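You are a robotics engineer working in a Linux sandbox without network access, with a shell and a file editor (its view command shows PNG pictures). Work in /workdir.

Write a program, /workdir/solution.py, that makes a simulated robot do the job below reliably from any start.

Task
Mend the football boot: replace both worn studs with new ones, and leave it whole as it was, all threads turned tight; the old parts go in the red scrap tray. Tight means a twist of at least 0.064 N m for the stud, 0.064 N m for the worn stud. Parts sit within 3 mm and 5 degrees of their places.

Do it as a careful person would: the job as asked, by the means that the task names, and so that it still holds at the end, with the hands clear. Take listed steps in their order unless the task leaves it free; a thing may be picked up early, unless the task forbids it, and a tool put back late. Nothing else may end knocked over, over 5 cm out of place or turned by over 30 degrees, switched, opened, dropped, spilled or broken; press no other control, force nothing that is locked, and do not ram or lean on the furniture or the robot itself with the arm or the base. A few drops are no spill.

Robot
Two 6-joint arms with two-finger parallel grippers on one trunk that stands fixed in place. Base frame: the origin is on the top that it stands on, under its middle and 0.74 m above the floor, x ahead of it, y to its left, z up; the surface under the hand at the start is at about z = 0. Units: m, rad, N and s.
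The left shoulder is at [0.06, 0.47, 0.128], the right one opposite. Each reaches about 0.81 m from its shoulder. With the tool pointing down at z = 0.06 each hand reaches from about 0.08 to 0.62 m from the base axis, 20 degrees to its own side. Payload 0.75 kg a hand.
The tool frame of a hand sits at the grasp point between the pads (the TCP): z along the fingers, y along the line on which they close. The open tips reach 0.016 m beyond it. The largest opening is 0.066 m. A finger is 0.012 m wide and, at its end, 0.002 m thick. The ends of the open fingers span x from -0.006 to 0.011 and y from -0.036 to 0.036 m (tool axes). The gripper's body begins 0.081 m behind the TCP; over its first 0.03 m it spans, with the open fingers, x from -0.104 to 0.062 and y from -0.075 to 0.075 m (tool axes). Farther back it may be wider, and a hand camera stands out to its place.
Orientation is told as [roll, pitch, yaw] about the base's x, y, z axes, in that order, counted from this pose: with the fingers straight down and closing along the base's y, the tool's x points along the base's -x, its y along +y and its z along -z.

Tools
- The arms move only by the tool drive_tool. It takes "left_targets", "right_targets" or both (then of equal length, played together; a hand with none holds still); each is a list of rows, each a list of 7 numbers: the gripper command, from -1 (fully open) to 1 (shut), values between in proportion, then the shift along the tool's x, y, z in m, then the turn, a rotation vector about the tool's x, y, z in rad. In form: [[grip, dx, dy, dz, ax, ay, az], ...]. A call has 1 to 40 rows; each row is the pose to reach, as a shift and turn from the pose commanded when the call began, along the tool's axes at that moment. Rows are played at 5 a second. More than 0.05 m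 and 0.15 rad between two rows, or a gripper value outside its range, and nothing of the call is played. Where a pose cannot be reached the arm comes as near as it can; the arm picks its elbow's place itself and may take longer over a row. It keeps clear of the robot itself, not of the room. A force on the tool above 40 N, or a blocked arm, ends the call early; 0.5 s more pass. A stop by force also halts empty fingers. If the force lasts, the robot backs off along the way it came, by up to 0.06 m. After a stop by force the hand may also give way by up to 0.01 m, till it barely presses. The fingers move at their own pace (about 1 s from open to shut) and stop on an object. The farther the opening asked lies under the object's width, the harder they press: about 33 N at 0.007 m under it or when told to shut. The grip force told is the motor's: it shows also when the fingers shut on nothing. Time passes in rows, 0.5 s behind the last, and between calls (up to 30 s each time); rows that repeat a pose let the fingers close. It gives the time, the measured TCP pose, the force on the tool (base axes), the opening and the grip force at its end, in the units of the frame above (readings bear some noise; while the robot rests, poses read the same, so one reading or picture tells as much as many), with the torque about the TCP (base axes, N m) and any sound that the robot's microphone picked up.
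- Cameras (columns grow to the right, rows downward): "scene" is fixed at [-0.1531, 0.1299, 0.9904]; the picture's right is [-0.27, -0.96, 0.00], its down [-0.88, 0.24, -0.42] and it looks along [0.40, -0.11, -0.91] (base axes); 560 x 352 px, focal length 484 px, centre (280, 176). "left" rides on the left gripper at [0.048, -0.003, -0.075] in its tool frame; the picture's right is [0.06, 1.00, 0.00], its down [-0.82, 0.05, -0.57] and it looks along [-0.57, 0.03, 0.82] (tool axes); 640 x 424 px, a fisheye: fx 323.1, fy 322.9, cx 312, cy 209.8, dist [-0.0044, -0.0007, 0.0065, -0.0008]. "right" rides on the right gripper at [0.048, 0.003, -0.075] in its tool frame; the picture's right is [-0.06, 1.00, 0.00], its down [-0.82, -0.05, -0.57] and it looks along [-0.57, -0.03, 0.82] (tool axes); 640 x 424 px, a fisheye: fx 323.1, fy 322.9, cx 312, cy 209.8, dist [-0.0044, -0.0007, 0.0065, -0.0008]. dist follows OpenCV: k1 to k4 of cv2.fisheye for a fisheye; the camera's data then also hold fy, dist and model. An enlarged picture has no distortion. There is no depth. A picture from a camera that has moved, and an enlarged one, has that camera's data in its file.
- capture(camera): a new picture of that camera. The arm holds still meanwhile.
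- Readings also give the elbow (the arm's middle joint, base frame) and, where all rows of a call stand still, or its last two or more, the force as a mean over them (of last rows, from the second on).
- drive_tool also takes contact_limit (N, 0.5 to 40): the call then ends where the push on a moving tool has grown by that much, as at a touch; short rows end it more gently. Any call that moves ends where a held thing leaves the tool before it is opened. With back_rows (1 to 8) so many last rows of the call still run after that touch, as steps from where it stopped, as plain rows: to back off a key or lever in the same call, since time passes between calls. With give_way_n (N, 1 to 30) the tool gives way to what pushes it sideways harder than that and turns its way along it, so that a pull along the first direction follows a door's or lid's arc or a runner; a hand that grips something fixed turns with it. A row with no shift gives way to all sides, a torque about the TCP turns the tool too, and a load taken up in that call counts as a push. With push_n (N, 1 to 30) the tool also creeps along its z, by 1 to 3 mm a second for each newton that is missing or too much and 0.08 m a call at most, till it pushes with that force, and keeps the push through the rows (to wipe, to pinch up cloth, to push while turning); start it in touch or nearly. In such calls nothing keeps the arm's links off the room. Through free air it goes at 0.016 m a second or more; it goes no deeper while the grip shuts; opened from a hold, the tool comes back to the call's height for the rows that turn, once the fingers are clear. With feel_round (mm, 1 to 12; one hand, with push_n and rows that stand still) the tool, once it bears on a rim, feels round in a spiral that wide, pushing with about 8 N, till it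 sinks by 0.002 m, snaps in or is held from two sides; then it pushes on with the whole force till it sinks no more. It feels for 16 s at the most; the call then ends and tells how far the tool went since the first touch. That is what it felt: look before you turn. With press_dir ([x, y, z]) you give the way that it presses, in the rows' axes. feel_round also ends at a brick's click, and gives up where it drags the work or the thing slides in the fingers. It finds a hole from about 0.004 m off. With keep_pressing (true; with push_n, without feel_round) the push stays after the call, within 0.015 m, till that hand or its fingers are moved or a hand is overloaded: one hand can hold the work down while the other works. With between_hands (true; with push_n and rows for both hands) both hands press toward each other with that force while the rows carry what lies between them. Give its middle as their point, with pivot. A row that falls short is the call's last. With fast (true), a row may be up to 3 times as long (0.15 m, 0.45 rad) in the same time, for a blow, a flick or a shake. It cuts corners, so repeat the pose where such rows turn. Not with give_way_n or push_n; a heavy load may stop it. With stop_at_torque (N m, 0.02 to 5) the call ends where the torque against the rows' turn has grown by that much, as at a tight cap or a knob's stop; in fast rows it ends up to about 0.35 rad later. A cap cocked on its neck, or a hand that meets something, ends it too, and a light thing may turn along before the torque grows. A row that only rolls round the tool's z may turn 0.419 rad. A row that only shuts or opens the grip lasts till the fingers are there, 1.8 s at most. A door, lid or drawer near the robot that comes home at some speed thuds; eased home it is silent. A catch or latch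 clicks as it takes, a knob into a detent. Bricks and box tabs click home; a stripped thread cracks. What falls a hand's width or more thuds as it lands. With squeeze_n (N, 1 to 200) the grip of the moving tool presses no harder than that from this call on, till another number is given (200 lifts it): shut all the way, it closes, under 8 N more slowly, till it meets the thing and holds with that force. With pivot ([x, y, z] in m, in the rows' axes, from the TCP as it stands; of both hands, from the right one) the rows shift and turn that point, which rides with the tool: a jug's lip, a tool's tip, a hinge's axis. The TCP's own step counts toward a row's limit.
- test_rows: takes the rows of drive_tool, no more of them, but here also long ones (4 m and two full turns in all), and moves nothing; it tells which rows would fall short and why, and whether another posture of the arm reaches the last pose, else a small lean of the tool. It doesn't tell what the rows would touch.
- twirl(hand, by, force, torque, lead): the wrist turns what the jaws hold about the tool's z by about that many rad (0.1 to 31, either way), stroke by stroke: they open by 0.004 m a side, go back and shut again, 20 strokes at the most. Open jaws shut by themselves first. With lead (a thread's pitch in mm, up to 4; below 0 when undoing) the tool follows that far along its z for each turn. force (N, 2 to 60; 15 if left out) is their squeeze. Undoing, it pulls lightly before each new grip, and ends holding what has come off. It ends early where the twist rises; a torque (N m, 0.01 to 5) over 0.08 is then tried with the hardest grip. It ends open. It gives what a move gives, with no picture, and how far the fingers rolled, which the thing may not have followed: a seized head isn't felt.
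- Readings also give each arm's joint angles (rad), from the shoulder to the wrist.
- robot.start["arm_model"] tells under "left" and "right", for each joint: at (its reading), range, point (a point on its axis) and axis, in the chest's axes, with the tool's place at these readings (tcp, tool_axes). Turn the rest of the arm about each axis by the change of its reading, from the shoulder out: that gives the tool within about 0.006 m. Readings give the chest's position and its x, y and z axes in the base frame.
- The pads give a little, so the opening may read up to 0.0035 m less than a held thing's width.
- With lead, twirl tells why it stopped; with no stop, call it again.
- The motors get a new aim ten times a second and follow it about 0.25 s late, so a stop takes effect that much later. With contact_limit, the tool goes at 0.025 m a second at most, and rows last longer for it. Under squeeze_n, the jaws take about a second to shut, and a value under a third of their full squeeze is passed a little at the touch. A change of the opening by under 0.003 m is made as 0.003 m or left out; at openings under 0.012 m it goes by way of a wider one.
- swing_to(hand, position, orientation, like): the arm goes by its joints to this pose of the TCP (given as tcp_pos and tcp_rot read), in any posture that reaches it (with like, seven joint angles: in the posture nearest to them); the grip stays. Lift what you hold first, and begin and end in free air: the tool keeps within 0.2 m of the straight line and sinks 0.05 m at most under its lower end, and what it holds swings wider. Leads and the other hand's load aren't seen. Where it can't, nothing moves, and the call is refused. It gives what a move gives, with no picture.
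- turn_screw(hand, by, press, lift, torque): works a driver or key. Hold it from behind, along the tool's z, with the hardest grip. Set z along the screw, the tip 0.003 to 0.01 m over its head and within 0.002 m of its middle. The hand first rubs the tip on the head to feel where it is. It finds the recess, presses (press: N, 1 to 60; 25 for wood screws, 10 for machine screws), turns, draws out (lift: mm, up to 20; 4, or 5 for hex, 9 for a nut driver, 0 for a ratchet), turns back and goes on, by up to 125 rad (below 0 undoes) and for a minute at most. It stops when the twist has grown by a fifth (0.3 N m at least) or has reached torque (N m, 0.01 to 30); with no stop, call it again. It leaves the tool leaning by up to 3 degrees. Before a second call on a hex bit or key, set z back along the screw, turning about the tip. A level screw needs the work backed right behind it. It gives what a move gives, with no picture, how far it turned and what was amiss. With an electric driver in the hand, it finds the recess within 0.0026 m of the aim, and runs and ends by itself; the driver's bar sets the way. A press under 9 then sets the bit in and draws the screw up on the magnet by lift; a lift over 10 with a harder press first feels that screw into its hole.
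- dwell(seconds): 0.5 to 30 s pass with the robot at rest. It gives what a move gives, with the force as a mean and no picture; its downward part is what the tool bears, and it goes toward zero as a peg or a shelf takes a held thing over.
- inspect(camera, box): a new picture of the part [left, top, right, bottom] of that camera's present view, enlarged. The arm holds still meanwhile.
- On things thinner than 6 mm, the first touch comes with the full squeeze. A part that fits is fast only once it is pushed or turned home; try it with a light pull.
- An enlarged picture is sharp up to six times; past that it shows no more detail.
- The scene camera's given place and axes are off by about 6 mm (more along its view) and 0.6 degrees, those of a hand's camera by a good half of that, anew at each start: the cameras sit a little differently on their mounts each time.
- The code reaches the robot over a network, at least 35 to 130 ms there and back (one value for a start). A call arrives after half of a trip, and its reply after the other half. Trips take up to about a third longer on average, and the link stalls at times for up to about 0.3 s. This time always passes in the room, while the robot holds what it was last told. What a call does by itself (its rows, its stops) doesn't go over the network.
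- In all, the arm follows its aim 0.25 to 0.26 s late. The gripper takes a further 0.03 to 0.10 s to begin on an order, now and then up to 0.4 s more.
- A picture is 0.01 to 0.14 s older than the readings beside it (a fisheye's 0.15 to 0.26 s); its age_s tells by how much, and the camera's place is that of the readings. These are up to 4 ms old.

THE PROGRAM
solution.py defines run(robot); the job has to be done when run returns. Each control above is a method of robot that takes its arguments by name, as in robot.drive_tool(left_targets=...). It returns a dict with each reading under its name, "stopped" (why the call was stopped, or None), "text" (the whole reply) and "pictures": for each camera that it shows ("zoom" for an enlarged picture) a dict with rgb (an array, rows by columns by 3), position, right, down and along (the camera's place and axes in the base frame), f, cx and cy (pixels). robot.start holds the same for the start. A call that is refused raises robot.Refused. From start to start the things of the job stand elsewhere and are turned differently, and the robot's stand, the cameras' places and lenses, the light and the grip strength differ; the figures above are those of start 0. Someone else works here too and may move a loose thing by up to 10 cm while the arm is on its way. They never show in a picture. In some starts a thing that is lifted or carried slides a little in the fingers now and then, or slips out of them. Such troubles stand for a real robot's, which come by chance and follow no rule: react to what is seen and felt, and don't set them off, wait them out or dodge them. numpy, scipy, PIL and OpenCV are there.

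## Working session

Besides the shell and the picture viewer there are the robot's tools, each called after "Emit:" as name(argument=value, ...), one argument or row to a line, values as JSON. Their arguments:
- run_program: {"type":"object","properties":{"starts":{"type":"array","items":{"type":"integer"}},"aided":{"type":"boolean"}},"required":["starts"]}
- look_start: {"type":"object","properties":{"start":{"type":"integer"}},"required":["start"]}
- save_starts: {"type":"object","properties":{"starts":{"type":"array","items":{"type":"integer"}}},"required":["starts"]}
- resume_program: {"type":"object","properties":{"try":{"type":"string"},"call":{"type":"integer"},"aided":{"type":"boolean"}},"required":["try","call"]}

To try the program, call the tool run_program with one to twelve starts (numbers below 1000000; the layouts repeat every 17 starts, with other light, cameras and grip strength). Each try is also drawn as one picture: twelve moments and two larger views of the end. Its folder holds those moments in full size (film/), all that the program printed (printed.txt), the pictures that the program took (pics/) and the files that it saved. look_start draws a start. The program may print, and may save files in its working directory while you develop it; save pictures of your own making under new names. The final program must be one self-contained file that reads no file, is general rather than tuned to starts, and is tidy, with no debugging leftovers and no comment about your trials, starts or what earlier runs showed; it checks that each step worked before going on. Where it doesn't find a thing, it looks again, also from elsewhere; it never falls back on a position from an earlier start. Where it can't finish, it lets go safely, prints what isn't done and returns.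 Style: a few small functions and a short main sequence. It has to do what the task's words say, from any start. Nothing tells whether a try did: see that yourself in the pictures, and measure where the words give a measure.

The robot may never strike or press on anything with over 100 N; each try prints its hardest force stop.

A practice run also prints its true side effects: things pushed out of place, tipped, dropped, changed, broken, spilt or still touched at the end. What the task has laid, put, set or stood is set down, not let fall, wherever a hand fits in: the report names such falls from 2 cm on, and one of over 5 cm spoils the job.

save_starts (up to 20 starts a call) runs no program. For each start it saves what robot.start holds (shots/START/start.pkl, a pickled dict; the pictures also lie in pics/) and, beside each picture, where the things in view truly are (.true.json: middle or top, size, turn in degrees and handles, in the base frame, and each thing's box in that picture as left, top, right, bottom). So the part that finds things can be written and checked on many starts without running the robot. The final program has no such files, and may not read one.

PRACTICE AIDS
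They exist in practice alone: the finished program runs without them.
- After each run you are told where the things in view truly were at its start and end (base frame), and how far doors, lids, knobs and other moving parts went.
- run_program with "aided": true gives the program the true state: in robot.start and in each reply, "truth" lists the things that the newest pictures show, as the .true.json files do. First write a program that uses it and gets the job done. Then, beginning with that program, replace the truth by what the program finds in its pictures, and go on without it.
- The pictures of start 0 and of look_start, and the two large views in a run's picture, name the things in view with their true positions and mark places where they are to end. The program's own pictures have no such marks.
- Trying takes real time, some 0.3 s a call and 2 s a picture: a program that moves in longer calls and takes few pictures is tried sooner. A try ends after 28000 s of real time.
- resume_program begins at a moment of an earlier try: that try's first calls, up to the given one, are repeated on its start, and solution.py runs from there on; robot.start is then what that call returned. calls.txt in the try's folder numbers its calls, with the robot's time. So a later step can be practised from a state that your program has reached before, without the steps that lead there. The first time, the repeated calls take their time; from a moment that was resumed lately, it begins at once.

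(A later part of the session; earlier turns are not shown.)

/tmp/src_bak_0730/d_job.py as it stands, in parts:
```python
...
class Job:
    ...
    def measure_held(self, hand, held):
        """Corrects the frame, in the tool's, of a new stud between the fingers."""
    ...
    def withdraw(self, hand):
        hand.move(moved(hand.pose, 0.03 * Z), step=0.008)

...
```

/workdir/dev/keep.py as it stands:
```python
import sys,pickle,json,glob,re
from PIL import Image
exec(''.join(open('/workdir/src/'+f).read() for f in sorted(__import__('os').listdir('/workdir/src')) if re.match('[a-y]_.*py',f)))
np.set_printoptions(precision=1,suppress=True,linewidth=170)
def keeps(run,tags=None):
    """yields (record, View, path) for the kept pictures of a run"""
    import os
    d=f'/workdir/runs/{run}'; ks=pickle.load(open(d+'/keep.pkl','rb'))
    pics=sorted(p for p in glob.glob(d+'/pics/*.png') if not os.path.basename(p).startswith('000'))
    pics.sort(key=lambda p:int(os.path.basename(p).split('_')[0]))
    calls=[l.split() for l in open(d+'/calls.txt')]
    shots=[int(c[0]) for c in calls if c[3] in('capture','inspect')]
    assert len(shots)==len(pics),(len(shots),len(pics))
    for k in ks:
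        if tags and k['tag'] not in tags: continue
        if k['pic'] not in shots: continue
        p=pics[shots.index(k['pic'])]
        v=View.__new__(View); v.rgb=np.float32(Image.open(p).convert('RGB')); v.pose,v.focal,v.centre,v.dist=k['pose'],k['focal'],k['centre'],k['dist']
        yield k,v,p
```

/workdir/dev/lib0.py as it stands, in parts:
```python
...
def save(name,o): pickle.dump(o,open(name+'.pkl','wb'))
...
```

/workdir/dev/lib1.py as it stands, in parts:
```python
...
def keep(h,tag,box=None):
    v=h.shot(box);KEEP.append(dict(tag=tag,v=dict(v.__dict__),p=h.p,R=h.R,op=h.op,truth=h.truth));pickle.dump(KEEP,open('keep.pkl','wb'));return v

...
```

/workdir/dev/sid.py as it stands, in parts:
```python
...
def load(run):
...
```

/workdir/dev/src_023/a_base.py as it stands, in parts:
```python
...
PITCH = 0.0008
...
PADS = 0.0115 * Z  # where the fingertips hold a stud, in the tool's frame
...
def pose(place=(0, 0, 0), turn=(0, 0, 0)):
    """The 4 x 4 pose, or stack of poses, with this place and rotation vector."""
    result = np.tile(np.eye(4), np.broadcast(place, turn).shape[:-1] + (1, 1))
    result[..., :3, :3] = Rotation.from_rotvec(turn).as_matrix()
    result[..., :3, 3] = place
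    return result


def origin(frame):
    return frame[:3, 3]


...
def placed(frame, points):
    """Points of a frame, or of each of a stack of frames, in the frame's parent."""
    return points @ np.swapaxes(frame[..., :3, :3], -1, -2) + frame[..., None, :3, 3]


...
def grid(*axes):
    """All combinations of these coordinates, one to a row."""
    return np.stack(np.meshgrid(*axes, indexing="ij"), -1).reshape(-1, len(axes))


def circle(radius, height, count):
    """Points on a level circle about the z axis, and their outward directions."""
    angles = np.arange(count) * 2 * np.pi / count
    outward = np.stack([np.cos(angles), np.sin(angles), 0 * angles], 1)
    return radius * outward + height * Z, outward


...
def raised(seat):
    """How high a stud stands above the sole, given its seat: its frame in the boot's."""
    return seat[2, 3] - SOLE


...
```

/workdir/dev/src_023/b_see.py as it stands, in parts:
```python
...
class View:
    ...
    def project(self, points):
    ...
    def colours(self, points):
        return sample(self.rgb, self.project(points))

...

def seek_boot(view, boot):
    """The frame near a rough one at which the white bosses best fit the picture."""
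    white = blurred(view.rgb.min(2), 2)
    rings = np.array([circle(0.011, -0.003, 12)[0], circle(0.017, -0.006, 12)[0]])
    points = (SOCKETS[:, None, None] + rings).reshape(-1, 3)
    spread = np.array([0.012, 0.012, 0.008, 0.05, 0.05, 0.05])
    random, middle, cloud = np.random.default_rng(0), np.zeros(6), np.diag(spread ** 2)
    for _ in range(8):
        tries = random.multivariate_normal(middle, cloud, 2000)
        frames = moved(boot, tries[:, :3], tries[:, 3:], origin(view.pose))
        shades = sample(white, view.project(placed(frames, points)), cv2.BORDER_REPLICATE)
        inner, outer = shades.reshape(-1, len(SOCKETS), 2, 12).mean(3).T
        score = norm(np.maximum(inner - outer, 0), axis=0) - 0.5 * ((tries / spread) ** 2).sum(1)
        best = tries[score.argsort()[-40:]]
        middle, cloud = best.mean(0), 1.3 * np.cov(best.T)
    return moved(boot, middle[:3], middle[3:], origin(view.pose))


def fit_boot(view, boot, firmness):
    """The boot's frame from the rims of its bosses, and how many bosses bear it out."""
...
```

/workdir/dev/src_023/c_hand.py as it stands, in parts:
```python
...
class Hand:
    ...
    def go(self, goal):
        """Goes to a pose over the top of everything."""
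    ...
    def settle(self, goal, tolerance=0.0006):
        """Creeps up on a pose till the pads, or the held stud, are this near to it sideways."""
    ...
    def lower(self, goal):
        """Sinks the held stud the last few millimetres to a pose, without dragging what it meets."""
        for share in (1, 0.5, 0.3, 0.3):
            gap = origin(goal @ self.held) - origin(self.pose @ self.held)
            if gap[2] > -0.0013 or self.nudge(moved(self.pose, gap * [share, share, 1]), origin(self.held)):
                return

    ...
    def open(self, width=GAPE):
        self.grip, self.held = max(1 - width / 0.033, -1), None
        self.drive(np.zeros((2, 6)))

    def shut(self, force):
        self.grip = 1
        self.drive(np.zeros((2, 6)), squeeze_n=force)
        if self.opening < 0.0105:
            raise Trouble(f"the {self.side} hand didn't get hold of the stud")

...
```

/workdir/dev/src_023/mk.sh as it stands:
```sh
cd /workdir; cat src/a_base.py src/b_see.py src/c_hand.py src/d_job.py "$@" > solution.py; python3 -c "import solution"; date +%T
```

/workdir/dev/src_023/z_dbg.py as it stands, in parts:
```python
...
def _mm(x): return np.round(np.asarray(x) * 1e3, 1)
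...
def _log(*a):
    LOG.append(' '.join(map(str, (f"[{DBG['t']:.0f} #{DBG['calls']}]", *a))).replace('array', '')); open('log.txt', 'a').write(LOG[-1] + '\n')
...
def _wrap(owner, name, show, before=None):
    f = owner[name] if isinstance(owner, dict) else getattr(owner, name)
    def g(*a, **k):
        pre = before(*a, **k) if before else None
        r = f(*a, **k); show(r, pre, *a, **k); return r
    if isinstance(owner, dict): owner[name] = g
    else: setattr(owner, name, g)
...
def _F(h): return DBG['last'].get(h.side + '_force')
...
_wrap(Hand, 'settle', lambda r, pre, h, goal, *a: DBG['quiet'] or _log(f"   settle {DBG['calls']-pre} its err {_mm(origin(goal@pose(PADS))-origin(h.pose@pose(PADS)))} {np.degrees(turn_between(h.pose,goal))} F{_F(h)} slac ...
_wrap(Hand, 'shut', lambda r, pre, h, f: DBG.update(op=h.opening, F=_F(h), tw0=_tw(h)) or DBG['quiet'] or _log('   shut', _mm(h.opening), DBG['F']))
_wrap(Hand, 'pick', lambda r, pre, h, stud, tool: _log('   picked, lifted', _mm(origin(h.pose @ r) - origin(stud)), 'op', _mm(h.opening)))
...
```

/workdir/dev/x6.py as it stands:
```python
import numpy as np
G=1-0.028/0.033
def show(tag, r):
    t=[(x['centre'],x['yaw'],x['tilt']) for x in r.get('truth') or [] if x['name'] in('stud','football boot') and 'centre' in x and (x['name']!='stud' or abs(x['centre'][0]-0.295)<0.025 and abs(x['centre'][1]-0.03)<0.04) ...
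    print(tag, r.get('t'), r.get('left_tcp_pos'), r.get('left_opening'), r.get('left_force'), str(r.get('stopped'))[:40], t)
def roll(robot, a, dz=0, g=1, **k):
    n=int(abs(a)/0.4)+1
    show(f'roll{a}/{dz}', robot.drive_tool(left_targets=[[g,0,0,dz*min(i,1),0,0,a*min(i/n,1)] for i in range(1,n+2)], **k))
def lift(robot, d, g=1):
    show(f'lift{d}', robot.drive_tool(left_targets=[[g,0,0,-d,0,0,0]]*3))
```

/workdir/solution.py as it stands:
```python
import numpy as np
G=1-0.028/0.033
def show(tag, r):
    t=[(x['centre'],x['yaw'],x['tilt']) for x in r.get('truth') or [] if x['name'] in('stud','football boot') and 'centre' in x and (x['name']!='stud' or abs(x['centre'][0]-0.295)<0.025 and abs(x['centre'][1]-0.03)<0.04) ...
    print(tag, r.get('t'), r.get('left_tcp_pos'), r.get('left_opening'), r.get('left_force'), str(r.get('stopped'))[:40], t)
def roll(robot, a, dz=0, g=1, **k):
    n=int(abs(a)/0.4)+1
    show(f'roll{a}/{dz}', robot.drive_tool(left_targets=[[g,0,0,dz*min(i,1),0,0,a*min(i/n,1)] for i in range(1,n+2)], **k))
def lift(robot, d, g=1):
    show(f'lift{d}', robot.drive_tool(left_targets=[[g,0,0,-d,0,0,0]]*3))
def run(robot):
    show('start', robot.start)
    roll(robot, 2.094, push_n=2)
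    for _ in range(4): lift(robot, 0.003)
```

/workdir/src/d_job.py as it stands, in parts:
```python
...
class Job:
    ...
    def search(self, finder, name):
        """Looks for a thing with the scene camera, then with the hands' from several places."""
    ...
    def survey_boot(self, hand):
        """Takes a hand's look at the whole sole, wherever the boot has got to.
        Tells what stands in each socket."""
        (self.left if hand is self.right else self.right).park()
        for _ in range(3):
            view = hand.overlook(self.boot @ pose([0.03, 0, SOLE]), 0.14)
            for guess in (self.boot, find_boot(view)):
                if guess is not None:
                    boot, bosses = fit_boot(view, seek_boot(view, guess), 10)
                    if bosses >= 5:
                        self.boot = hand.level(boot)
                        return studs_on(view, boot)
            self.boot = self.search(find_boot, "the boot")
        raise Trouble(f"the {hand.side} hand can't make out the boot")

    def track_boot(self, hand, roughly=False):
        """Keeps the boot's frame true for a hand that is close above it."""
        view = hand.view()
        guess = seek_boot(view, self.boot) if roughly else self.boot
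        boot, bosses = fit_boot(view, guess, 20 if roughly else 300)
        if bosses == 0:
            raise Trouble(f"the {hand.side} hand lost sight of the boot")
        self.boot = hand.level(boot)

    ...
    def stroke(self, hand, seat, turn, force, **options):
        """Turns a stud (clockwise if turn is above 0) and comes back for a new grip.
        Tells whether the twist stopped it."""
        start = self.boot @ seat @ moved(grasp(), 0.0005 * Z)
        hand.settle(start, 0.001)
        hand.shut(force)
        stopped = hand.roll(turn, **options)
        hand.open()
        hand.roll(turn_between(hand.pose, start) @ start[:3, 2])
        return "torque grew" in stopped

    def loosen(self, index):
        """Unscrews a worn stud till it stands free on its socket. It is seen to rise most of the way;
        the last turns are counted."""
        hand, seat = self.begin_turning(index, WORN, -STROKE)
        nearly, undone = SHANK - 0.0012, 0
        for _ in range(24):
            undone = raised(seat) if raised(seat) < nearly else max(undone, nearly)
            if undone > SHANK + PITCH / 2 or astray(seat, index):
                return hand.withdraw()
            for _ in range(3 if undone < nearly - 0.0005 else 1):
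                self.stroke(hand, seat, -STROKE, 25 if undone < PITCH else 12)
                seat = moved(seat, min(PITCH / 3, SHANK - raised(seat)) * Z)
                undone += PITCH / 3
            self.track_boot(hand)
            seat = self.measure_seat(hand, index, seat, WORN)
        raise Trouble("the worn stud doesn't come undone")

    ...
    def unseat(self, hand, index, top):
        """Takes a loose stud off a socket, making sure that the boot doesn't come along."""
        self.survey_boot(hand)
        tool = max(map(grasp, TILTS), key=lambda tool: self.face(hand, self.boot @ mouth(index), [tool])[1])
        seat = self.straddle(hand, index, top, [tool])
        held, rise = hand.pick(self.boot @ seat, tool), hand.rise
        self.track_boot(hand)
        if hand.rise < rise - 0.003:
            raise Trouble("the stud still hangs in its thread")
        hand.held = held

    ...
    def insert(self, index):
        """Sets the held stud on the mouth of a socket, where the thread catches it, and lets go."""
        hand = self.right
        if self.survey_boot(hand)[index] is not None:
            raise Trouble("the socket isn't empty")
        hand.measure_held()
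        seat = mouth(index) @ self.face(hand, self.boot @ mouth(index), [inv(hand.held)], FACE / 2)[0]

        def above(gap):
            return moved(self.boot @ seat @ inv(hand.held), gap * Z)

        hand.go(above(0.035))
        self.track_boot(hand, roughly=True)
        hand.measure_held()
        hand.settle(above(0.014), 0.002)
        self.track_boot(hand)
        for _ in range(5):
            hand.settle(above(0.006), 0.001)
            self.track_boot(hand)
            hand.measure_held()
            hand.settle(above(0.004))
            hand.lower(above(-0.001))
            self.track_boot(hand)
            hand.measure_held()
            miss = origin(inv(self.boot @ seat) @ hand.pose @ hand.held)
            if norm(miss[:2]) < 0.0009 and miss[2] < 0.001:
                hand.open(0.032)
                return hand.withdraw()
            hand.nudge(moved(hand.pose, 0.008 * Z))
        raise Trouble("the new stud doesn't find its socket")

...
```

Emit:
resume_program(
  try="023_start14",
  call=801,
  aided=true,
)

```text
start 14: the program ran to its end; ended at 1182 s after 5 calls; force stops 0; side effects: fb stud3 is still touched; picture: runs/027_start14/film.png
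truly, at the start (base frame, m): football boot middle [0.263, 0.032, 0.074], turned -141.0 degrees; stud middle [0.19, -0.166, 0.037], turned -106.0 degrees; stud middle [0.198, -0.048, 0.154], turned -141.0 degrees; stud middle [0.256, 0.063, 0.154], turned -141.0 degrees; stud middle [0.176, -0.214, 0.037], turned -106.0 degrees; stud middle [0.296, 0.094, 0.154], turned -141.0 degrees; stud middle [0.331, 0.052, 0.154], turned -141.0 degrees; worn stud middle [0.171, -0.016, 0.152], turned -141.0 degrees; worn stud middle [0.292, 0.02, 0.152], turned -141.0 degrees; red scrap tray top [0.153, 0.25, 0.004], turned -106.0 degrees; stud block middle [0.183, -0.19, 0.015], turned -106.0 degrees; red scrap tray middle [0.153, 0.25, 0.013], turned -106.0 degrees
truly, at the end (base frame, m): football boot middle [0.262, 0.033, 0.074], turned -140.0 degrees; stud middle [0.171, -0.015, 0.154], turned -127.0 degrees; stud middle [0.198, -0.048, 0.154], turned -140.0 degrees; stud middle [0.256, 0.064, 0.154], turned -140.0 degrees; stud middle [0.292, 0.021, 0.159], turned 127.0 degrees; stud middle [0.296, 0.094, 0.154], turned -140.0 degrees; stud middle [0.33, 0.053, 0.154], turned -140.0 degrees; worn stud middle [0.15, 0.235, 0.013], turned -11.0 degrees; worn stud middle [0.16, 0.268, 0.013], turned -139.0 degrees; red scrap tray top [0.153, 0.25, 0.004], turned -106.0 degrees; stud block middle [0.182, -0.194, 0.015], turned -106.0 degrees; red scrap tray middle [0.153, 0.25, 0.013], turned -106.0 degrees
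start 1174.2 [0.293, 0.0192, 0.1745] 0.0125 [1.9, -2.4, -0.2] None [([0.262, 0.033, 0.074], -140.0, 0), ([0.292, 0.021, 0.159], -110.0, 0)]
roll2.094/0 1176.2 [0.2918, 0.0187, 0.1741] 0.0125 [0.8, -3.0, 3.4] None [([0.262, 0.033, 0.074], -140.0, 0), ([0.292, 0.021, 0.159], 130.0, 0)]
lift0.003 1177.5 [0.2917, 0.0187, 0.1742] 0.0125 [0.9, -2.7, 0.1] None [([0.262, 0.033, 0.074], -140.0, 0), ([0.292, 0.021, 0.159], 130.0, 0)]
lift0.003 1178.7 [0.2907, 0.0194, 0.1749] 0.0125 [0.0, 0.0, -3.3] None [([0.262, 0.033, 0.074], -140.0, 0), ([0.291, 0.022, 0.159], 130.0, 0)]
lift0.003 1179.8 [0.2922, 0.0199, 0.1786] 0.0125 [0.7, -0.8, -6.8] None [([0.262, 0.033, 0.074], -140.0, 0), ([0.292, 0.021, 0.159], 130.0, 0)]
lift0.003 1181.5 [0.2926, 0.0207, 0.1846] 0.0097 [-0.5, 2.6, -3.2] None [([0.262, 0.033, 0.074], -140.0, 0), ([0.292, 0.021, 0.159], 127.0, 0)]
```

```bash
cd /workdir; cat dev/x6.py > solution.py; cat >> solution.py <<'E'
def test(robot):
    for _ in range(3): lift(robot, 0.003)
def run(robot):
    show('start', robot.start)
    roll(robot, 2.094, push_n=2, stop_at_torque=0.08)
    roll(robot, -2.094, push_n=2)
    roll(robot, -1.0, push_n=2)
    test(robot)
    show('push', robot.drive_tool(left_targets=[[1,0,0,0,0,0,0]]*12, push_n=4))
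    test(robot)
    show('push', robot.drive_tool(left_targets=[[1,0,0,0,0,0,0]]*12, push_n=4))
    roll(robot, 0.15, push_n=2)
    test(robot)
E
```

```text
(no output)
```

Emit:
resume_program(
  try="023_start14",
  call=801,
  aided=true,
)

```text
start 14: the program ran to its end; ended at 1198 s after 15 calls; force stops 0; side effects: fb stud3 is still touched; picture: runs/028_start14/film.png
truly, at the start (base frame, m): football boot middle [0.263, 0.032, 0.074], turned -141.0 degrees; stud middle [0.19, -0.166, 0.037], turned -106.0 degrees; stud middle [0.198, -0.048, 0.154], turned -141.0 degrees; stud middle [0.256, 0.063, 0.154], turned -141.0 degrees; stud middle [0.176, -0.214, 0.037], turned -106.0 degrees; stud middle [0.296, 0.094, 0.154], turned -141.0 degrees; stud middle [0.331, 0.052, 0.154], turned -141.0 degrees; worn stud middle [0.171, -0.016, 0.152], turned -141.0 degrees; worn stud middle [0.292, 0.02, 0.152], turned -141.0 degrees; red scrap tray top [0.153, 0.25, 0.004], turned -106.0 degrees; stud block middle [0.183, -0.19, 0.015], turned -106.0 degrees; red scrap tray middle [0.153, 0.25, 0.013], turned -106.0 degrees
truly, at the end (base frame, m): football boot middle [0.262, 0.033, 0.074], turned -140.0 degrees; stud middle [0.171, -0.015, 0.154], turned -127.0 degrees; stud middle [0.198, -0.048, 0.154], turned -140.0 degrees; stud middle [0.256, 0.064, 0.154], turned -140.0 degrees; stud middle [0.291, 0.022, 0.164], turned -61.0 degrees; stud middle [0.296, 0.094, 0.154], turned -140.0 degrees; stud middle [0.33, 0.053, 0.154], turned -140.0 degrees; worn stud middle [0.15, 0.235, 0.013], turned -11.0 degrees; worn stud middle [0.16, 0.268, 0.013], turned -139.0 degrees; red scrap tray top [0.153, 0.25, 0.004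], turned -106.0 degrees; stud block middle [0.182, -0.194, 0.015], turned -106.0 degrees; red scrap tray middle [0.153, 0.25, 0.013], turned -106.0 degrees
start 1174.2 [0.293, 0.0192, 0.1745] 0.0125 [1.9, -2.4, -0.2] None [([0.262, 0.033, 0.074], -140.0, 0), ([0.292, 0.021, 0.159], -110.0, 0)]
roll2.094/0 1176.2 [0.2917, 0.0187, 0.1741] 0.0125 [0.9, -2.9, 4.0] None [([0.262, 0.033, 0.074], -140.0, 0), ([0.292, 0.021, 0.159], 130.0, 0)]
roll-2.094/0 1178.3 [0.2928, 0.0191, 0.1742] 0.0125 [0.1, -2.4, 2.2] None [([0.262, 0.033, 0.074], -140.0, 0), ([0.292, 0.02, 0.159], -110.0, 0)]
roll-1.0/0 1179.7 [0.2923, 0.0196, 0.1741] 0.0125 [0.8, -1.3, 4.9] None [([0.262, 0.033, 0.074], -140.0, 0), ([0.292, 0.02, 0.159], -53.0, 0)]
lift0.003 1181.0 [0.2924, 0.0196, 0.1744] 0.0125 [0.8, -1.4, 0.2] None [([0.262, 0.033, 0.074], -140.0, 0), ([0.292, 0.02, 0.159], -53.0, 0)]
lift0.003 1182.4 [0.2922, 0.0199, 0.1779] 0.0125 [-1.5, 2.3, -1.5] None [([0.262, 0.033, 0.074], -140.0, 0), ([0.292, 0.021, 0.162], -53.0, 0)]
lift0.003 1183.5 [0.2918, 0.0203, 0.1791] 0.0125 [-0.3, 1.3, -1.7] None [([0.262, 0.033, 0.074], -140.0, 0), ([0.291, 0.021, 0.164], -53.0, 0)]
push 1186.5 [0.2922, 0.0194, 0.174] 0.0125 [1.3, -2.6, 6.5] None [([0.262, 0.033, 0.074], -140.0, 0), ([0.292, 0.02, 0.159], -53.0, 0)]
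lift0.003 1187.7 [0.2921, 0.0196, 0.1741] 0.0125 [-0.1, 1.9, -0.4] None [([0.262, 0.033, 0.074], -140.0, 0), ([0.292, 0.021, 0.159], -53.0, 0)]
lift0.003 1188.8 [0.2916, 0.0206, 0.1771] 0.0125 [-0.3, 2.0, -1.1] None [([0.262, 0.033, 0.074], -140.0, 0), ([0.291, 0.022, 0.162], -53.0, 0)]
lift0.003 1190.1 [0.2916, 0.0208, 0.1789] 0.0125 [-0.4, 1.5, -0.6] None [([0.262, 0.033, 0.074], -140.0, 0), ([0.291, 0.022, 0.164], -53.0, 0)]
push 1193.1 [0.2923, 0.0195, 0.1741] 0.0125 [0.3, 0.1, 2.9] None [([0.262, 0.033, 0.074], -140.0, 0), ([0.292, 0.02, 0.159], -53.0, 0)]
roll0.15/0 1194.2 [0.2923, 0.0195, 0.1741] 0.0125 [-0.1, -1.2, 8.4] None [([0.262, 0.033, 0.074], -140.0, 0), ([0.292, 0.02, 0.159], -61.0, 0)]
lift0.003 1195.3 [0.2923, 0.0195, 0.1741] 0.0125 [0.0, 0.6, 0.8] None [([0.262, 0.033, 0.074], -140.0, 0), ([0.292, 0.02, 0.159], -61.0, 0)]
lift0.003 1196.5 [0.2919, 0.0199, 0.1746] 0.0125 [0.1, 0.7, -1.5] None [([0.262, 0.033, 0.074], -140.0, 0), ([0.292, 0.021, 0.16], -61.0, 0)]
lift0.003 1197.7 [0.2916, 0.0206, 0.1794] 0.0125 [-0.8, 2.8, -1.6] None [([0.262, 0.033, 0.074], -140.0, 0), ([0.291, 0.022, 0.164], -61.0, 0)]
```

```bash
cd /workdir; python3 - <<'E'
import re,glob,numpy as np
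rows=[]
for f in sorted(glob.glob('/workdir/runs/023_*/log.txt')):
    last={}
    for l in open(f):
        m=re.search(r'#(\d+)\].*level (\w) n(\d+) b(\d) slant\[\s*(\S+)\s+(\S+?)\s*\]',l)
        if not m: continue
        s=np.array([float(m[5]),float(m[6])]); h=m[2]; b=int(m[4]); n=int(m[3])
        if h in last and n<260: rows.append((np.linalg.norm(s-last[h]),f.split('/')[-2],int(m[1]),h,n,b,s-last[h]))
        last[h]=s
rows.sort(key=lambda r:-r[0])
for r in rows[:22]: print('%.1f'%r[0],*r[1:6],r[6].round(1))
print(len(rows),[ (b,sum(r[5]==b for r in rows)) for b in range(1,7)])
E
```

```text
9.3 023_start9 244 r 81 3 [-9.2 -1.3]
5.4 023_start27 300 r 60 1 [ 5.  -2.1]
4.6 023_start9 35 r 83 2 [-4.4  1.2]
2.6 023_start8 274 r 113 2 [1.  2.4]
2.6 023_start15 217 l 83 2 [-2.5  0.7]
2.1 023_start9 436 r 128 4 [-0.9 -1.9]
1.9 023_start19 199 l 81 2 [-0.3  1.9]
1.9 023_start9 356 l 107 3 [ 1.8 -0.6]
1.8 023_start15 767 r 129 3 [0.9 1.6]
1.7 023_start9 207 l 82 2 [-1.7 -0.2]
1.5 023_start19 204 l 80 2 [-1.3 -0.8]
1.5 023_start14 326 r 195 4 [ 1.5 -0.1]
1.5 023_start6 206 l 75 2 [-1.3 -0.7]
1.3 023_start11 205 l 79 2 [-1.3 -0.3]
1.3 023_start16 348 r 242 6 [-0.3  1.3]
1.2 023_start9 269 r 96 3 [ 0.3 -1.2]
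1.2 023_start3 197 l 176 4 [0.  1.2]
1.2 023_start27 30 r 163 4 [ 0.6 -1. ]
1.1 023_start27 221 l 96 2 [ 1.1 -0.3]
1.1 023_start19 287 r 80 2 [-0.8  0.8]
1.1 023_start13 30 r 116 3 [ 0.2 -1.1]
1.1 023_start8 29 l 97 2 [ 0.8 -0.7]
867 [(1, 4), (2, 166), (3, 231), (4, 225), (5, 129), (6, 112)]
```

```bash
cd /workdir && cat > dev/tb.py <<'E'
exec(open('/workdir/dev/keep.py').read())
ims=[]
for run,calls in (('023_start9',(244,35,269)),('023_start27',(300,)),('023_start8',(274,)),('023_start15',(217,))):
    for k,v,p in keeps(run,['boot']):
        if k['pic'] in calls:
            im=np.uint8(v.rgb).copy(); im=cv2.resize(im,None,fx=1,fy=1)
            rim=(SOCKETS[:,None]+circle(BOSS_RADIUS,-BOSS_HEIGHT,36)[0]).reshape(-1,3)
            for fr,c in((k['guess'],(255,255,0)),(k['out'],(255,0,0))):
                for q in v.project(placed(fr,rim)): cv2.circle(im,tuple(np.int32(np.clip(q,-999,999))),1,c,-1)
            print(run,k['pic'],np.degrees(k['guess'][:2,2]),np.degrees(k['out'][:2,2])); ims.append(im)
Image.fromarray(np.vstack([np.hstack(ims[:3]),np.hstack(ims[3:6])])).save('/workdir/dev/t.png')
E
python3 dev/tb.py
```

```text
023_start9 35 [-2.  -4.7] [-1.1 -4.4]
023_start9 244 [-0.6 -8.1] [ 1.3 -9.2]
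023_start9 269 [-0.3  0.6] [1.2 0.3]
023_start27 300 [ 0.7 -0.8] [2.1 5.1]
023_start8 274 [-1.7  2. ] [-2.4  1.1]
023_start15 217 [-2.8 -6.5] [-0.7 -2.4]
```

View /workdir/dev/t.png

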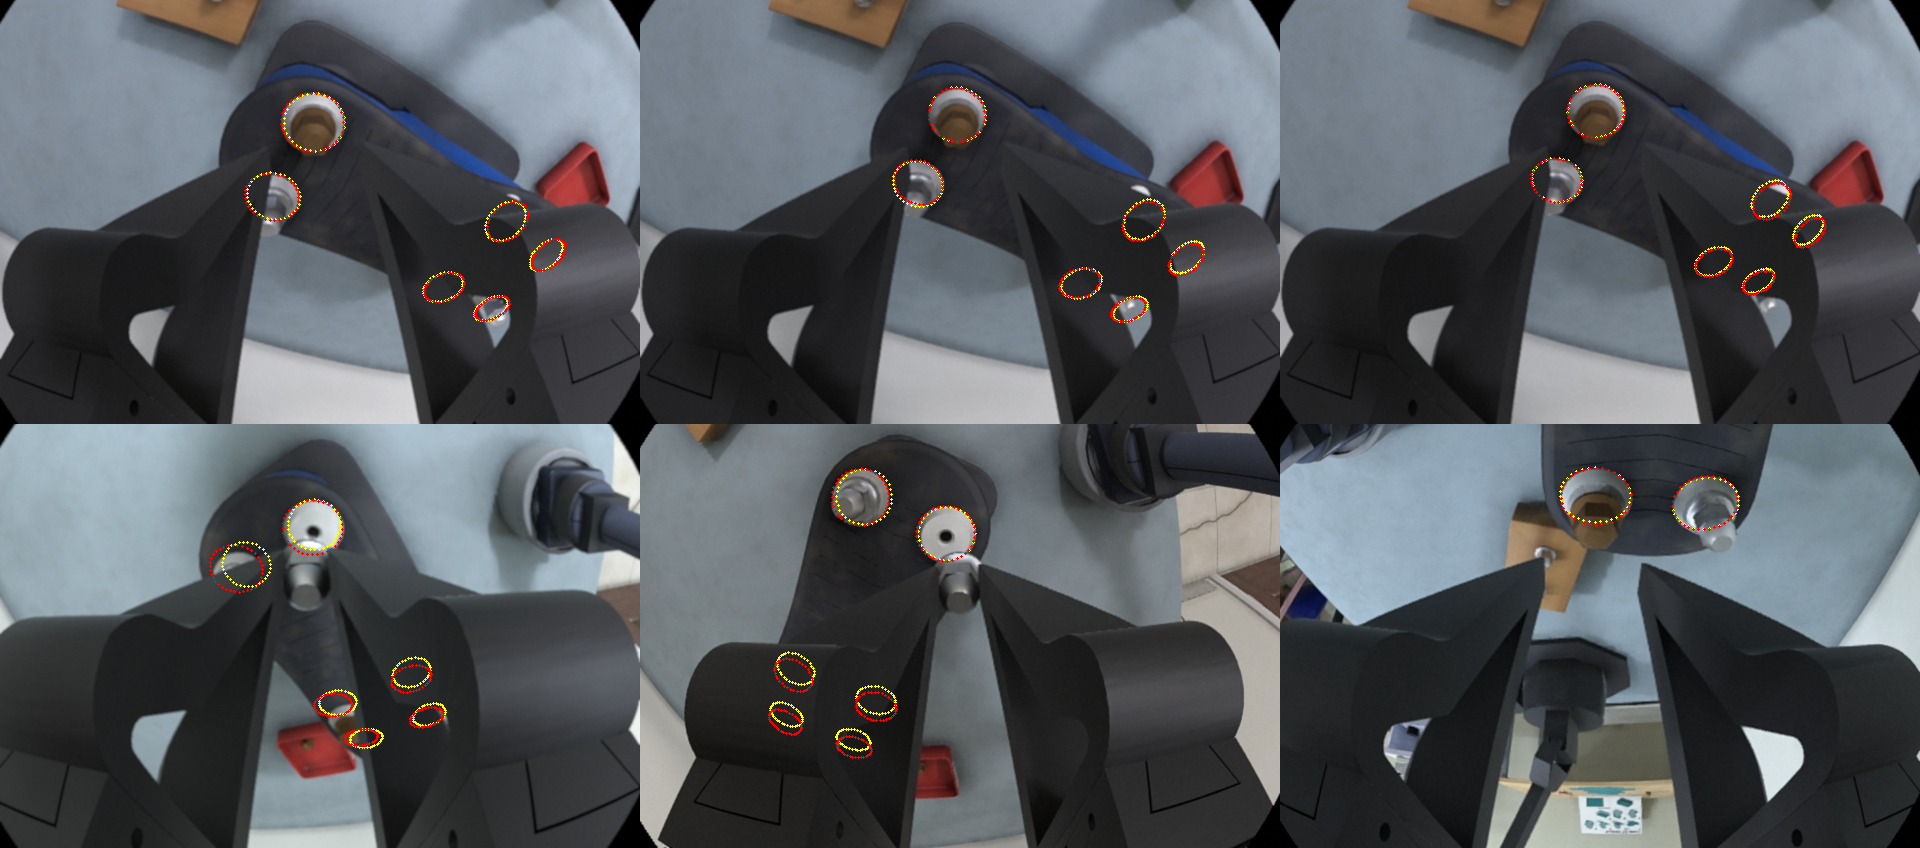

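```bash
cd /workdir && python3 - <<'E'
p='src/b_see.py'; s=open(p).read()
s=s.replace('''def seek_boot(view, boot):
    """The frame near a rough one at which the white bosses best fit the picture."""''','''def seek_boot(view, boot, turn):
    """The frame near a rough one, and turned about this far, at which the white bosses best fit."""''')
s=s.replace("spread = np.array([0.012, 0.012, 0.008, 0.05, 0.05, 0.05])","spread = np.array([0.012, 0.012, 0.008, turn / 2, turn / 2, turn])")
open(p,'w').write(s)
E
cat > dev/tb2.py <<'E'
exec(open('/workdir/dev/keep.py').read())
res={}
opts=[(0.02,20),(0.02,50),(0.012,50),(0.012,100)]
for d in sorted(glob.glob('/workdir/runs/023_*'))[int(sys.argv[1])::2]:
    run=d.split('/')[-1]; lv={}; prev=None
    for l in open(d+'/log.txt'):
        m=re.search(r'#(\d+)\].*level (\w) n(\d+) b(\d).*-> \[\s*(\S+)\s+(\S+?)\s*\] (\S+)',l)
        if m: lv[int(m[1])]=(prev,int(m[4])); prev=pose([float(m[5])/1e3,float(m[6])/1e3,0],np.radians(float(m[7]))*Z)
    for k,v,p in keeps(run,['boot']):
        if k['firm']!=20 or k['pic'] not in lv: continue
        b0,nb=lv[k['pic']]; row=[(np.degrees(k['out'][:2,2]),nb,0)]
        for t,f in opts:
            b,n=fit_boot(v,seek_boot(v,b0,t),f)
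            near=SOCKETS[np.argmin(norm(placed(b,SOCKETS)-origin(v.pose@pose(0.12*Z)),axis=1))]
            row.append((np.degrees(b[:2,2]),n,1e3*norm(placed(b,near[None])-placed(k['out'],near[None]))))
        res[run,k['pic']]=row
pickle.dump(res,open(f'/tmp/tb{sys.argv[1]}.pkl','wb'))
E
(OMP_NUM_THREADS=1 python3 dev/tb2.py 0 & OMP_NUM_THREADS=1 python3 dev/tb2.py 1; wait); python3 - <<'E'
import pickle,numpy as np
np.set_printoptions(precision=1,suppress=True,linewidth=200)
r={**pickle.load(open('/tmp/tb0.pkl','rb')),**pickle.load(open('/tmp/tb1.pkl','rb'))}
print(len(r))
for k,row in r.items():
    if max(np.linalg.norm(x[0]) for x in row)>1.7 or max(x[2] for x in row)>1.2 or min(x[1] for x in row)<row[0][1]: print(k,*[f"{x[0]} b{x[1]} d{x[2]:.1f} |" for x in row])
for i in range(5):
    good=[row for row in r.values() if row[0][1]>=4]
    print(i,'rms tilt',np.sqrt(np.mean([np.sum(row[i][0]**2) for row in r.values()])).round(2),'vs old(b>=4)',np.sqrt(np.mean([np.sum((row[i][0]-row[0][0])**2) for row in good])).round(2))
E
```

```text
173
('023_start8', 274) [-2.4  1.1] b2 d0.0 | [-2.1  0.4] b2 d0.3 | [-1.   0.4] b2 d0.7 | [-0.9  0.4] b2 d0.7 | [-0.3  0.2] b2 d0.9 |
('023_start15', 217) [-0.7 -2.4] b2 d0.0 | [-0.4  0.8] b2 d0.3 | [-0.2  0.1] b2 d0.4 | [-0.2  0.2] b2 d0.4 | [-0.1 -0. ] b2 d0.4 |
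('023_start15', 767) [-1.6  0.9] b3 d0.0 | [-1.7  0.8] b3 d0.1 | [-1.3  0.8] b3 d0.3 | [-1.3  0.8] b3 d0.3 | [-0.7  0.7] b3 d1.0 |
('023_start19', 199) [-2.  -0.3] b2 d0.0 | [-1.5 -0. ] b2 d0.4 | [-1.3 -0.2] b2 d0.5 | [-1.1 -0.3] b2 d0.6 | [-0.9 -0.3] b2 d0.6 |
('023_start27', 300) [2.1 5.1] b1 d0.0 | [0.5 0.1] b3 d0.2 | [0.3 0.1] b3 d0.3 | [0.3 0.1] b3 d0.3 | [0.1 0. ] b3 d0.4 |
('023_start6', 206) [ 0.7 -1.3] b2 d0.0 | [-0.4  1.7] b2 d0.2 | [-0.3  0.4] b2 d0.3 | [-0.1  0.5] b2 d0.2 | [-0.1  0.1] b2 d0.2 |
('023_start9', 35) [-1.1 -4.4] b2 d0.0 | [ 1.  -0.2] b2 d1.9 | [ 0.5 -0.2] b2 d1.5 | [ 0.6 -0.2] b2 d1.6 | [ 0.2 -0.2] b2 d1.4 |
('023_start9', 244) [ 1.3 -9.2] b3 d0.0 | [1.3 0.2] b3 d0.9 | [0.7 0. ] b3 d0.9 | [0.7 0. ] b3 d0.9 | [ 0.3 -0.1] b3 d1.1 |
('023_start9', 356) [0.6 1.8] b3 d0.0 | [0.5 1.8] b3 d0.0 | [0.3 1.6] b3 d0.5 | [0.3 1.6] b3 d0.5 | [-0.2  1.1] b3 d1.6 |
('023_start9', 436) [ 2.  -0.9] b4 d0.0 | [ 2.  -0.9] b4 d0.0 | [ 1.8 -0.9] b4 d0.1 | [ 1.8 -0.9] b4 d0.1 | [ 1.3 -1. ] b4 d0.4 |
0 rms tilt 1.14 vs old(b>=4) 0.0
1 rms tilt 0.65 vs old(b>=4) 0.07
2 rms tilt 0.49 vs old(b>=4) 0.1
3 rms tilt 0.49 vs old(b>=4) 0.11
4 rms tilt 0.37 vs old(b>=4) 0.22
```

```bash
cd /workdir && cat > dev/tso.py <<'E'
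exec(open('/workdir/dev/keep.py').read())
ims=[]
def crop(v,boot,h=0.15):
    g=grid(np.arange(-140,140)*0.001,np.arange(-65,65)*0.001,[h]).reshape(280,130,3)
    return np.uint8(v.colours(placed(boot,g)))
ks=list(keeps('023_start14',['sockets']))
for k,v,p in ks[-7:-4]+ks[-1:]+ks[:2]: ims.append(crop(v,k['boot']))
for r in (3,9,16,24,27,8):
    k,v,p=list(keeps(f'023_start{r}',['sockets']))[r%5+2]; ims.append(crop(v,k['boot']))
Image.fromarray(cv2.resize(np.vstack([np.hstack(ims[:6]),np.hstack(ims[6:])]),None,fx=1.6,fy=1.6)).save('/workdir/dev/t.png')
E
python3 dev/tso.py
```

```text
(no output)
```

View /workdir/dev/t.png

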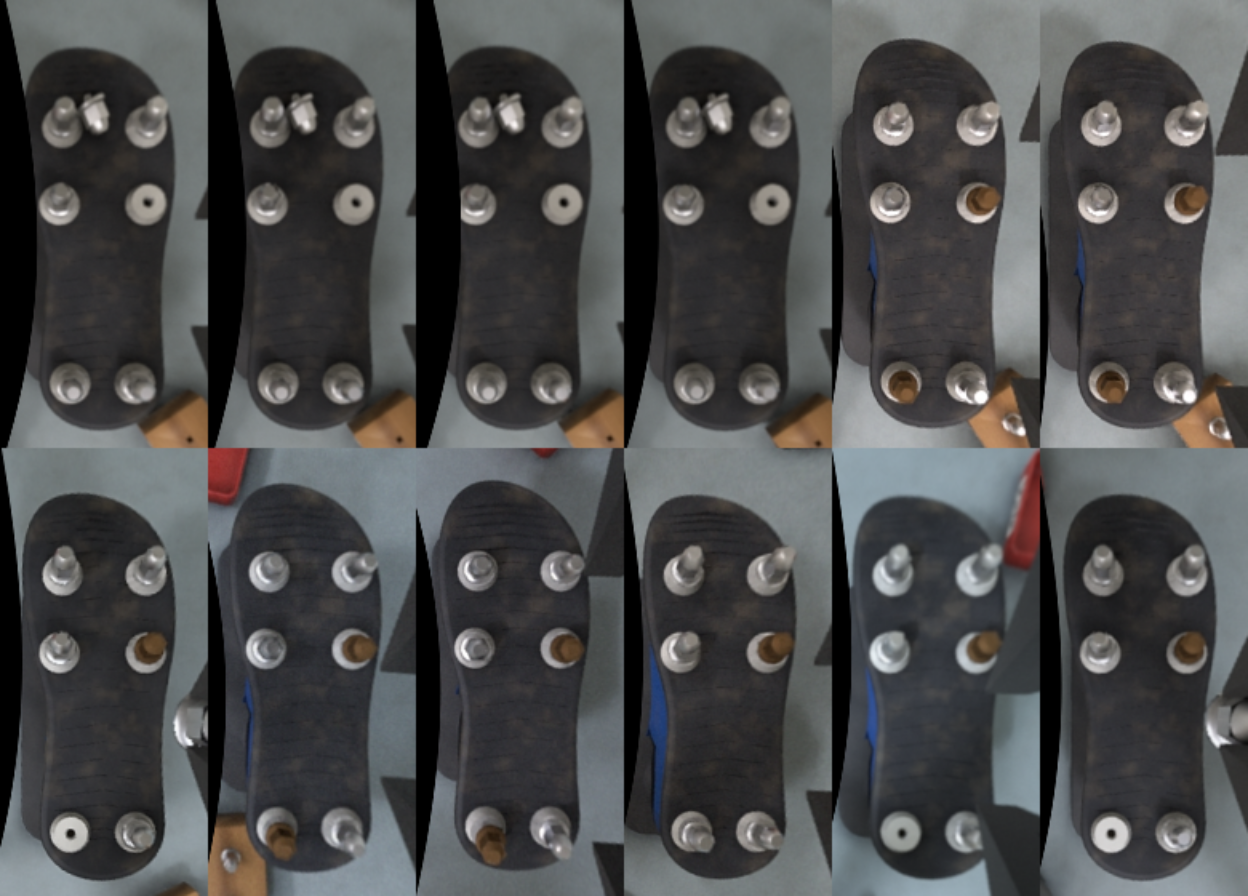

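```bash
cd /workdir && python3 - <<'E'
import re,glob,numpy as np
out=[]
for f in sorted(glob.glob('/workdir/runs/023_*/log.txt')):
    L=open(f).read().split('\n')
    for i,l in enumerate(L):
        if 'done unseat' in l:
            lv=[x for x in L[i-8:i] if ' level ' in x][-2:]
            r=[float(re.search(r'rise(\S+)',x)[1]) for x in lv]
            xy=[np.array(re.search(r'-> \[\s*(\S+)\s+(\S+?)\s*\]',x).groups(),float) for x in lv]
            out.append((round(r[1]-r[0],1),round(float(np.linalg.norm(xy[1]-xy[0])),1)))
print(out)
E
grep -h "lower \|settle" runs/023_start*/log.txt | grep -o "settle [0-9]* its" | sort | uniq -c | sort -k3 -n | tr '\n' ' '; grep -h "lower " runs/023_start*/log.txt | cut -d' ' -f6- | cut -c1-70 | paste - - 
```

```text
[(-0.1, 0.6), (-0.2, 0.4), (0.0, 0.2), (0.1, 0.2), (0.3, 0.1), (-0.3, 0.2), (-0.2, 0.1), (0.1, 0.4), (0.1, 0.9), (0.2, 0.2), (0.0, 0.4), (0.4, 0.1), (-0.1, 0.2), (0.0, 0.4), (0.1, 0.4), (0.0, 0.2), (-0.2, 0.3), (0.0, 0.1), (-0.3, 0.4), (0.0, 0.2), (-0.1, 0.1), (0.1, 0.2), (-2.6, 4.5), (0.1, 0.2), (-0.1, 0.1)]
      7 settle 0 its     146 settle 1 its     115 settle 2 its      44 settle 3 its      24 settle 4 its      16 settle 5 its       4 settle 6 its       6 settle 7 its       2 settle 8 its       1 settle 9 its       2 settle 10 its       1 settle 13 its lower 3 its err [-0.3 -0.7 -0.4] F[-3.0, -4.6, 9.9]	lower 1 its err [ 0.1 -0.4 -1. ] F[2.7, 5.6, 3.8]
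lower 1 its err [-0.1 -0.5 -1.2] F[0.7, 2.2, 7.9]	lower 1 its err [-0.4 -1.1 -0.8] F[0.3, 0.3, 6.9]
lower 1 its err [-0.1 -0.6 -1.3] F[2.5, 6.5, 3.9]	lower 4 its err [-0.3 -0.4 -1.4] F[1.0, 3.2, 6.4]
lower 1 its err [-0.3 -0.8 -0.9] F[-0.5, -1.2, 7.5]	lower 1 its err [-0.  -0.2 -0.9] F[0.0, -2.4, 9.1]
lower 1 its err [-0.1 -0.1 -1. ] F[0.8, 0.9, 1.6]	lower 1 its err [ 0.1  0.5 -1.1] F[1.0, 1.8, 6.0]
lower 4 its err [-0.1 -0.5 -1.8] F[-1.0, -0.9, 10.8]	lower 2 its err [ 1.1 -1.4 -6.6] F[-1.1, -4.1, -1.1]
lower 2 its err [-0.8 -1.3 -0.9] F[0.7, 1.4, -1.0]	lower 1 its err [ 0.4  0.1 -1.3] F[1.2, 6.2, 4.8]
lower 1 its err [0.4 0.  0.3] F[1.4, 3.6, 1.4]	lower 1 its err [-0.3  0.6 -1. ] F[0.6, 4.0, -2.3]
lower 4 its err [-0.3 -0.6 -1.6] F[1.4, -0.8, 9.2]	lower 1 its err [-0.4 -0.4 -1.1] F[1.1, 3.6, 2.7]
lower 2 its err [-0.7 -1.2 -0.9] F[-0.8, 0.0, 10.1]	lower 4 its err [ 0.2  0.1 -1.2] F[0.2, 2.3, 9.5]
lower 4 its err [ 0.1 -0.3 -1.5] F[0.7, 1.6, 14.6]	lower 4 its err [-0.8  0.1 -2.3] F[-0.1, -0.2, 10.7]
lower 4 its err [-0.6  0.1 -0.6] F[1.5, 1.6, 12.1]	lower 1 its err [-0.2 -0.3 -0.6] F[-0.4, 0.4, 6.4]
lower 1 its err [-0.8  0.2 -0.5] F[2.1, -1.6, 4.0]	lower 4 its err [-0.6 -1.2 -1.7] F[-1.0, -1.4, 7.6]
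```

```bash
cd /workdir && python3 - <<'E'
p='src/b_see.py'; s=open(p).read()
s=s.replace("[0.012, 0.012, 0.008, turn / 2, turn / 2, turn]","[0.012, 0.012, 0.008, turn, turn, turn]")
open(p,'w').write(s)
p='src/d_job.py'; s=open(p).read()
def rep(a,b):
    global s
    assert s.count(a)==1,a
    s=s.replace(a,b)
rep("seek_boot(view, guess), 10)","seek_boot(view, guess, 0.05), 10)")
rep("""seek_boot(view, self.boot) if roughly else self.boot
        boot, bosses = fit_boot(view, guess, 20 if roughly else 300)""","""seek_boot(view, self.boot, 0.012) if roughly else self.boot
        boot, bosses = fit_boot(view, guess, 40 if roughly else 300)""")
rep('''        """Turns a stud (clockwise if turn is above 0) and comes back for a new grip.
        Tells whether the twist stopped it."""''','''        """Turns a stud (clockwise if turn is above 0) and comes back for a new grip. Near the
        thread's mouth it presses the stud in lightly. Tells whether the twist stopped it."""''')
rep("""        hand.shut(force)
        stopped = hand.roll""","""        hand.shut(force)
        if raised(seat) > 0.003:
            options["push_n"] = 2
        stopped = hand.roll""")
rep("25 if undone < PITCH else 12","25 if undone < 2 * PITCH else 12")
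rep("rise - 0.003:","rise - 0.0012:")
rep("""        hand.go(above(0.035))
        self.track_boot(hand, roughly=True)
        hand.measure_held()
        hand.settle(above(0.014), 0.002)
        self.track_boot(hand)
        for _ in range(5):
            hand.settle(above(0.006), 0.001)
            self.track_boot(hand)
            hand.measure_held()
            hand.settle(above(0.004))
            hand.lower(above(-0.001))
            self.track_boot(hand)
            hand.measure_held()
            miss = origin(inv(self.boot @ seat) @ hand.pose @ hand.held)
            if norm(miss[:2]) < 0.0009 and miss[2] < 0.001:
                hand.open(0.032)
                return hand.withdraw()
""","""        def landed():
            self.track_boot(hand)
            hand.measure_held()
            miss = origin(inv(self.boot @ seat) @ hand.pose @ hand.held)
            return norm(miss[:2]) < 0.0009 and miss[2] < 0.001

        hand.go(above(0.035))
        self.track_boot(hand, roughly=True)
        hand.measure_held()
        hand.settle(above(0.014), 0.002)
        self.track_boot(hand)
        for _ in range(5):
            hand.settle(above(0.006), 0.001)
            if not landed():
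                hand.settle(above(0.004))
                hand.lower(above(-0.001))
            if landed():
                hand.open(0.032)
                return hand.withdraw()
""")
rep("""Sets the held stud on the mouth of a socket, where the thread catches it, and lets go.""","""Stands the held stud in the mouth of a socket, and lets go.""")
open(p,'w').write(s)
p='src/z_dbg.py'; s=open(p).read()
rep("_wrap(Hand, 'shut',","""def _nudge(r, pre, h, goal, tip=PADS):
    want, got = origin(goal @ pose(tip)) - origin(pre @ pose(tip)), origin(h.pose @ pose(tip)) - origin(pre @ pose(tip))
    if (h.held is not None and h.side == 'right') or norm(got - want) > 0.006: _log(f"      nudge want{_mm(want)} got{_mm(got)} op{_mm(h.opening)} F{_F(h)}")
_wrap(Hand, 'nudge', _nudge, lambda h, *a: h.pose)
_wrap(Hand, 'shut',""")
open(p,'w').write(s)
E
sh src/mk.sh src/z_dbg.py
```

```text
14:47:13
```

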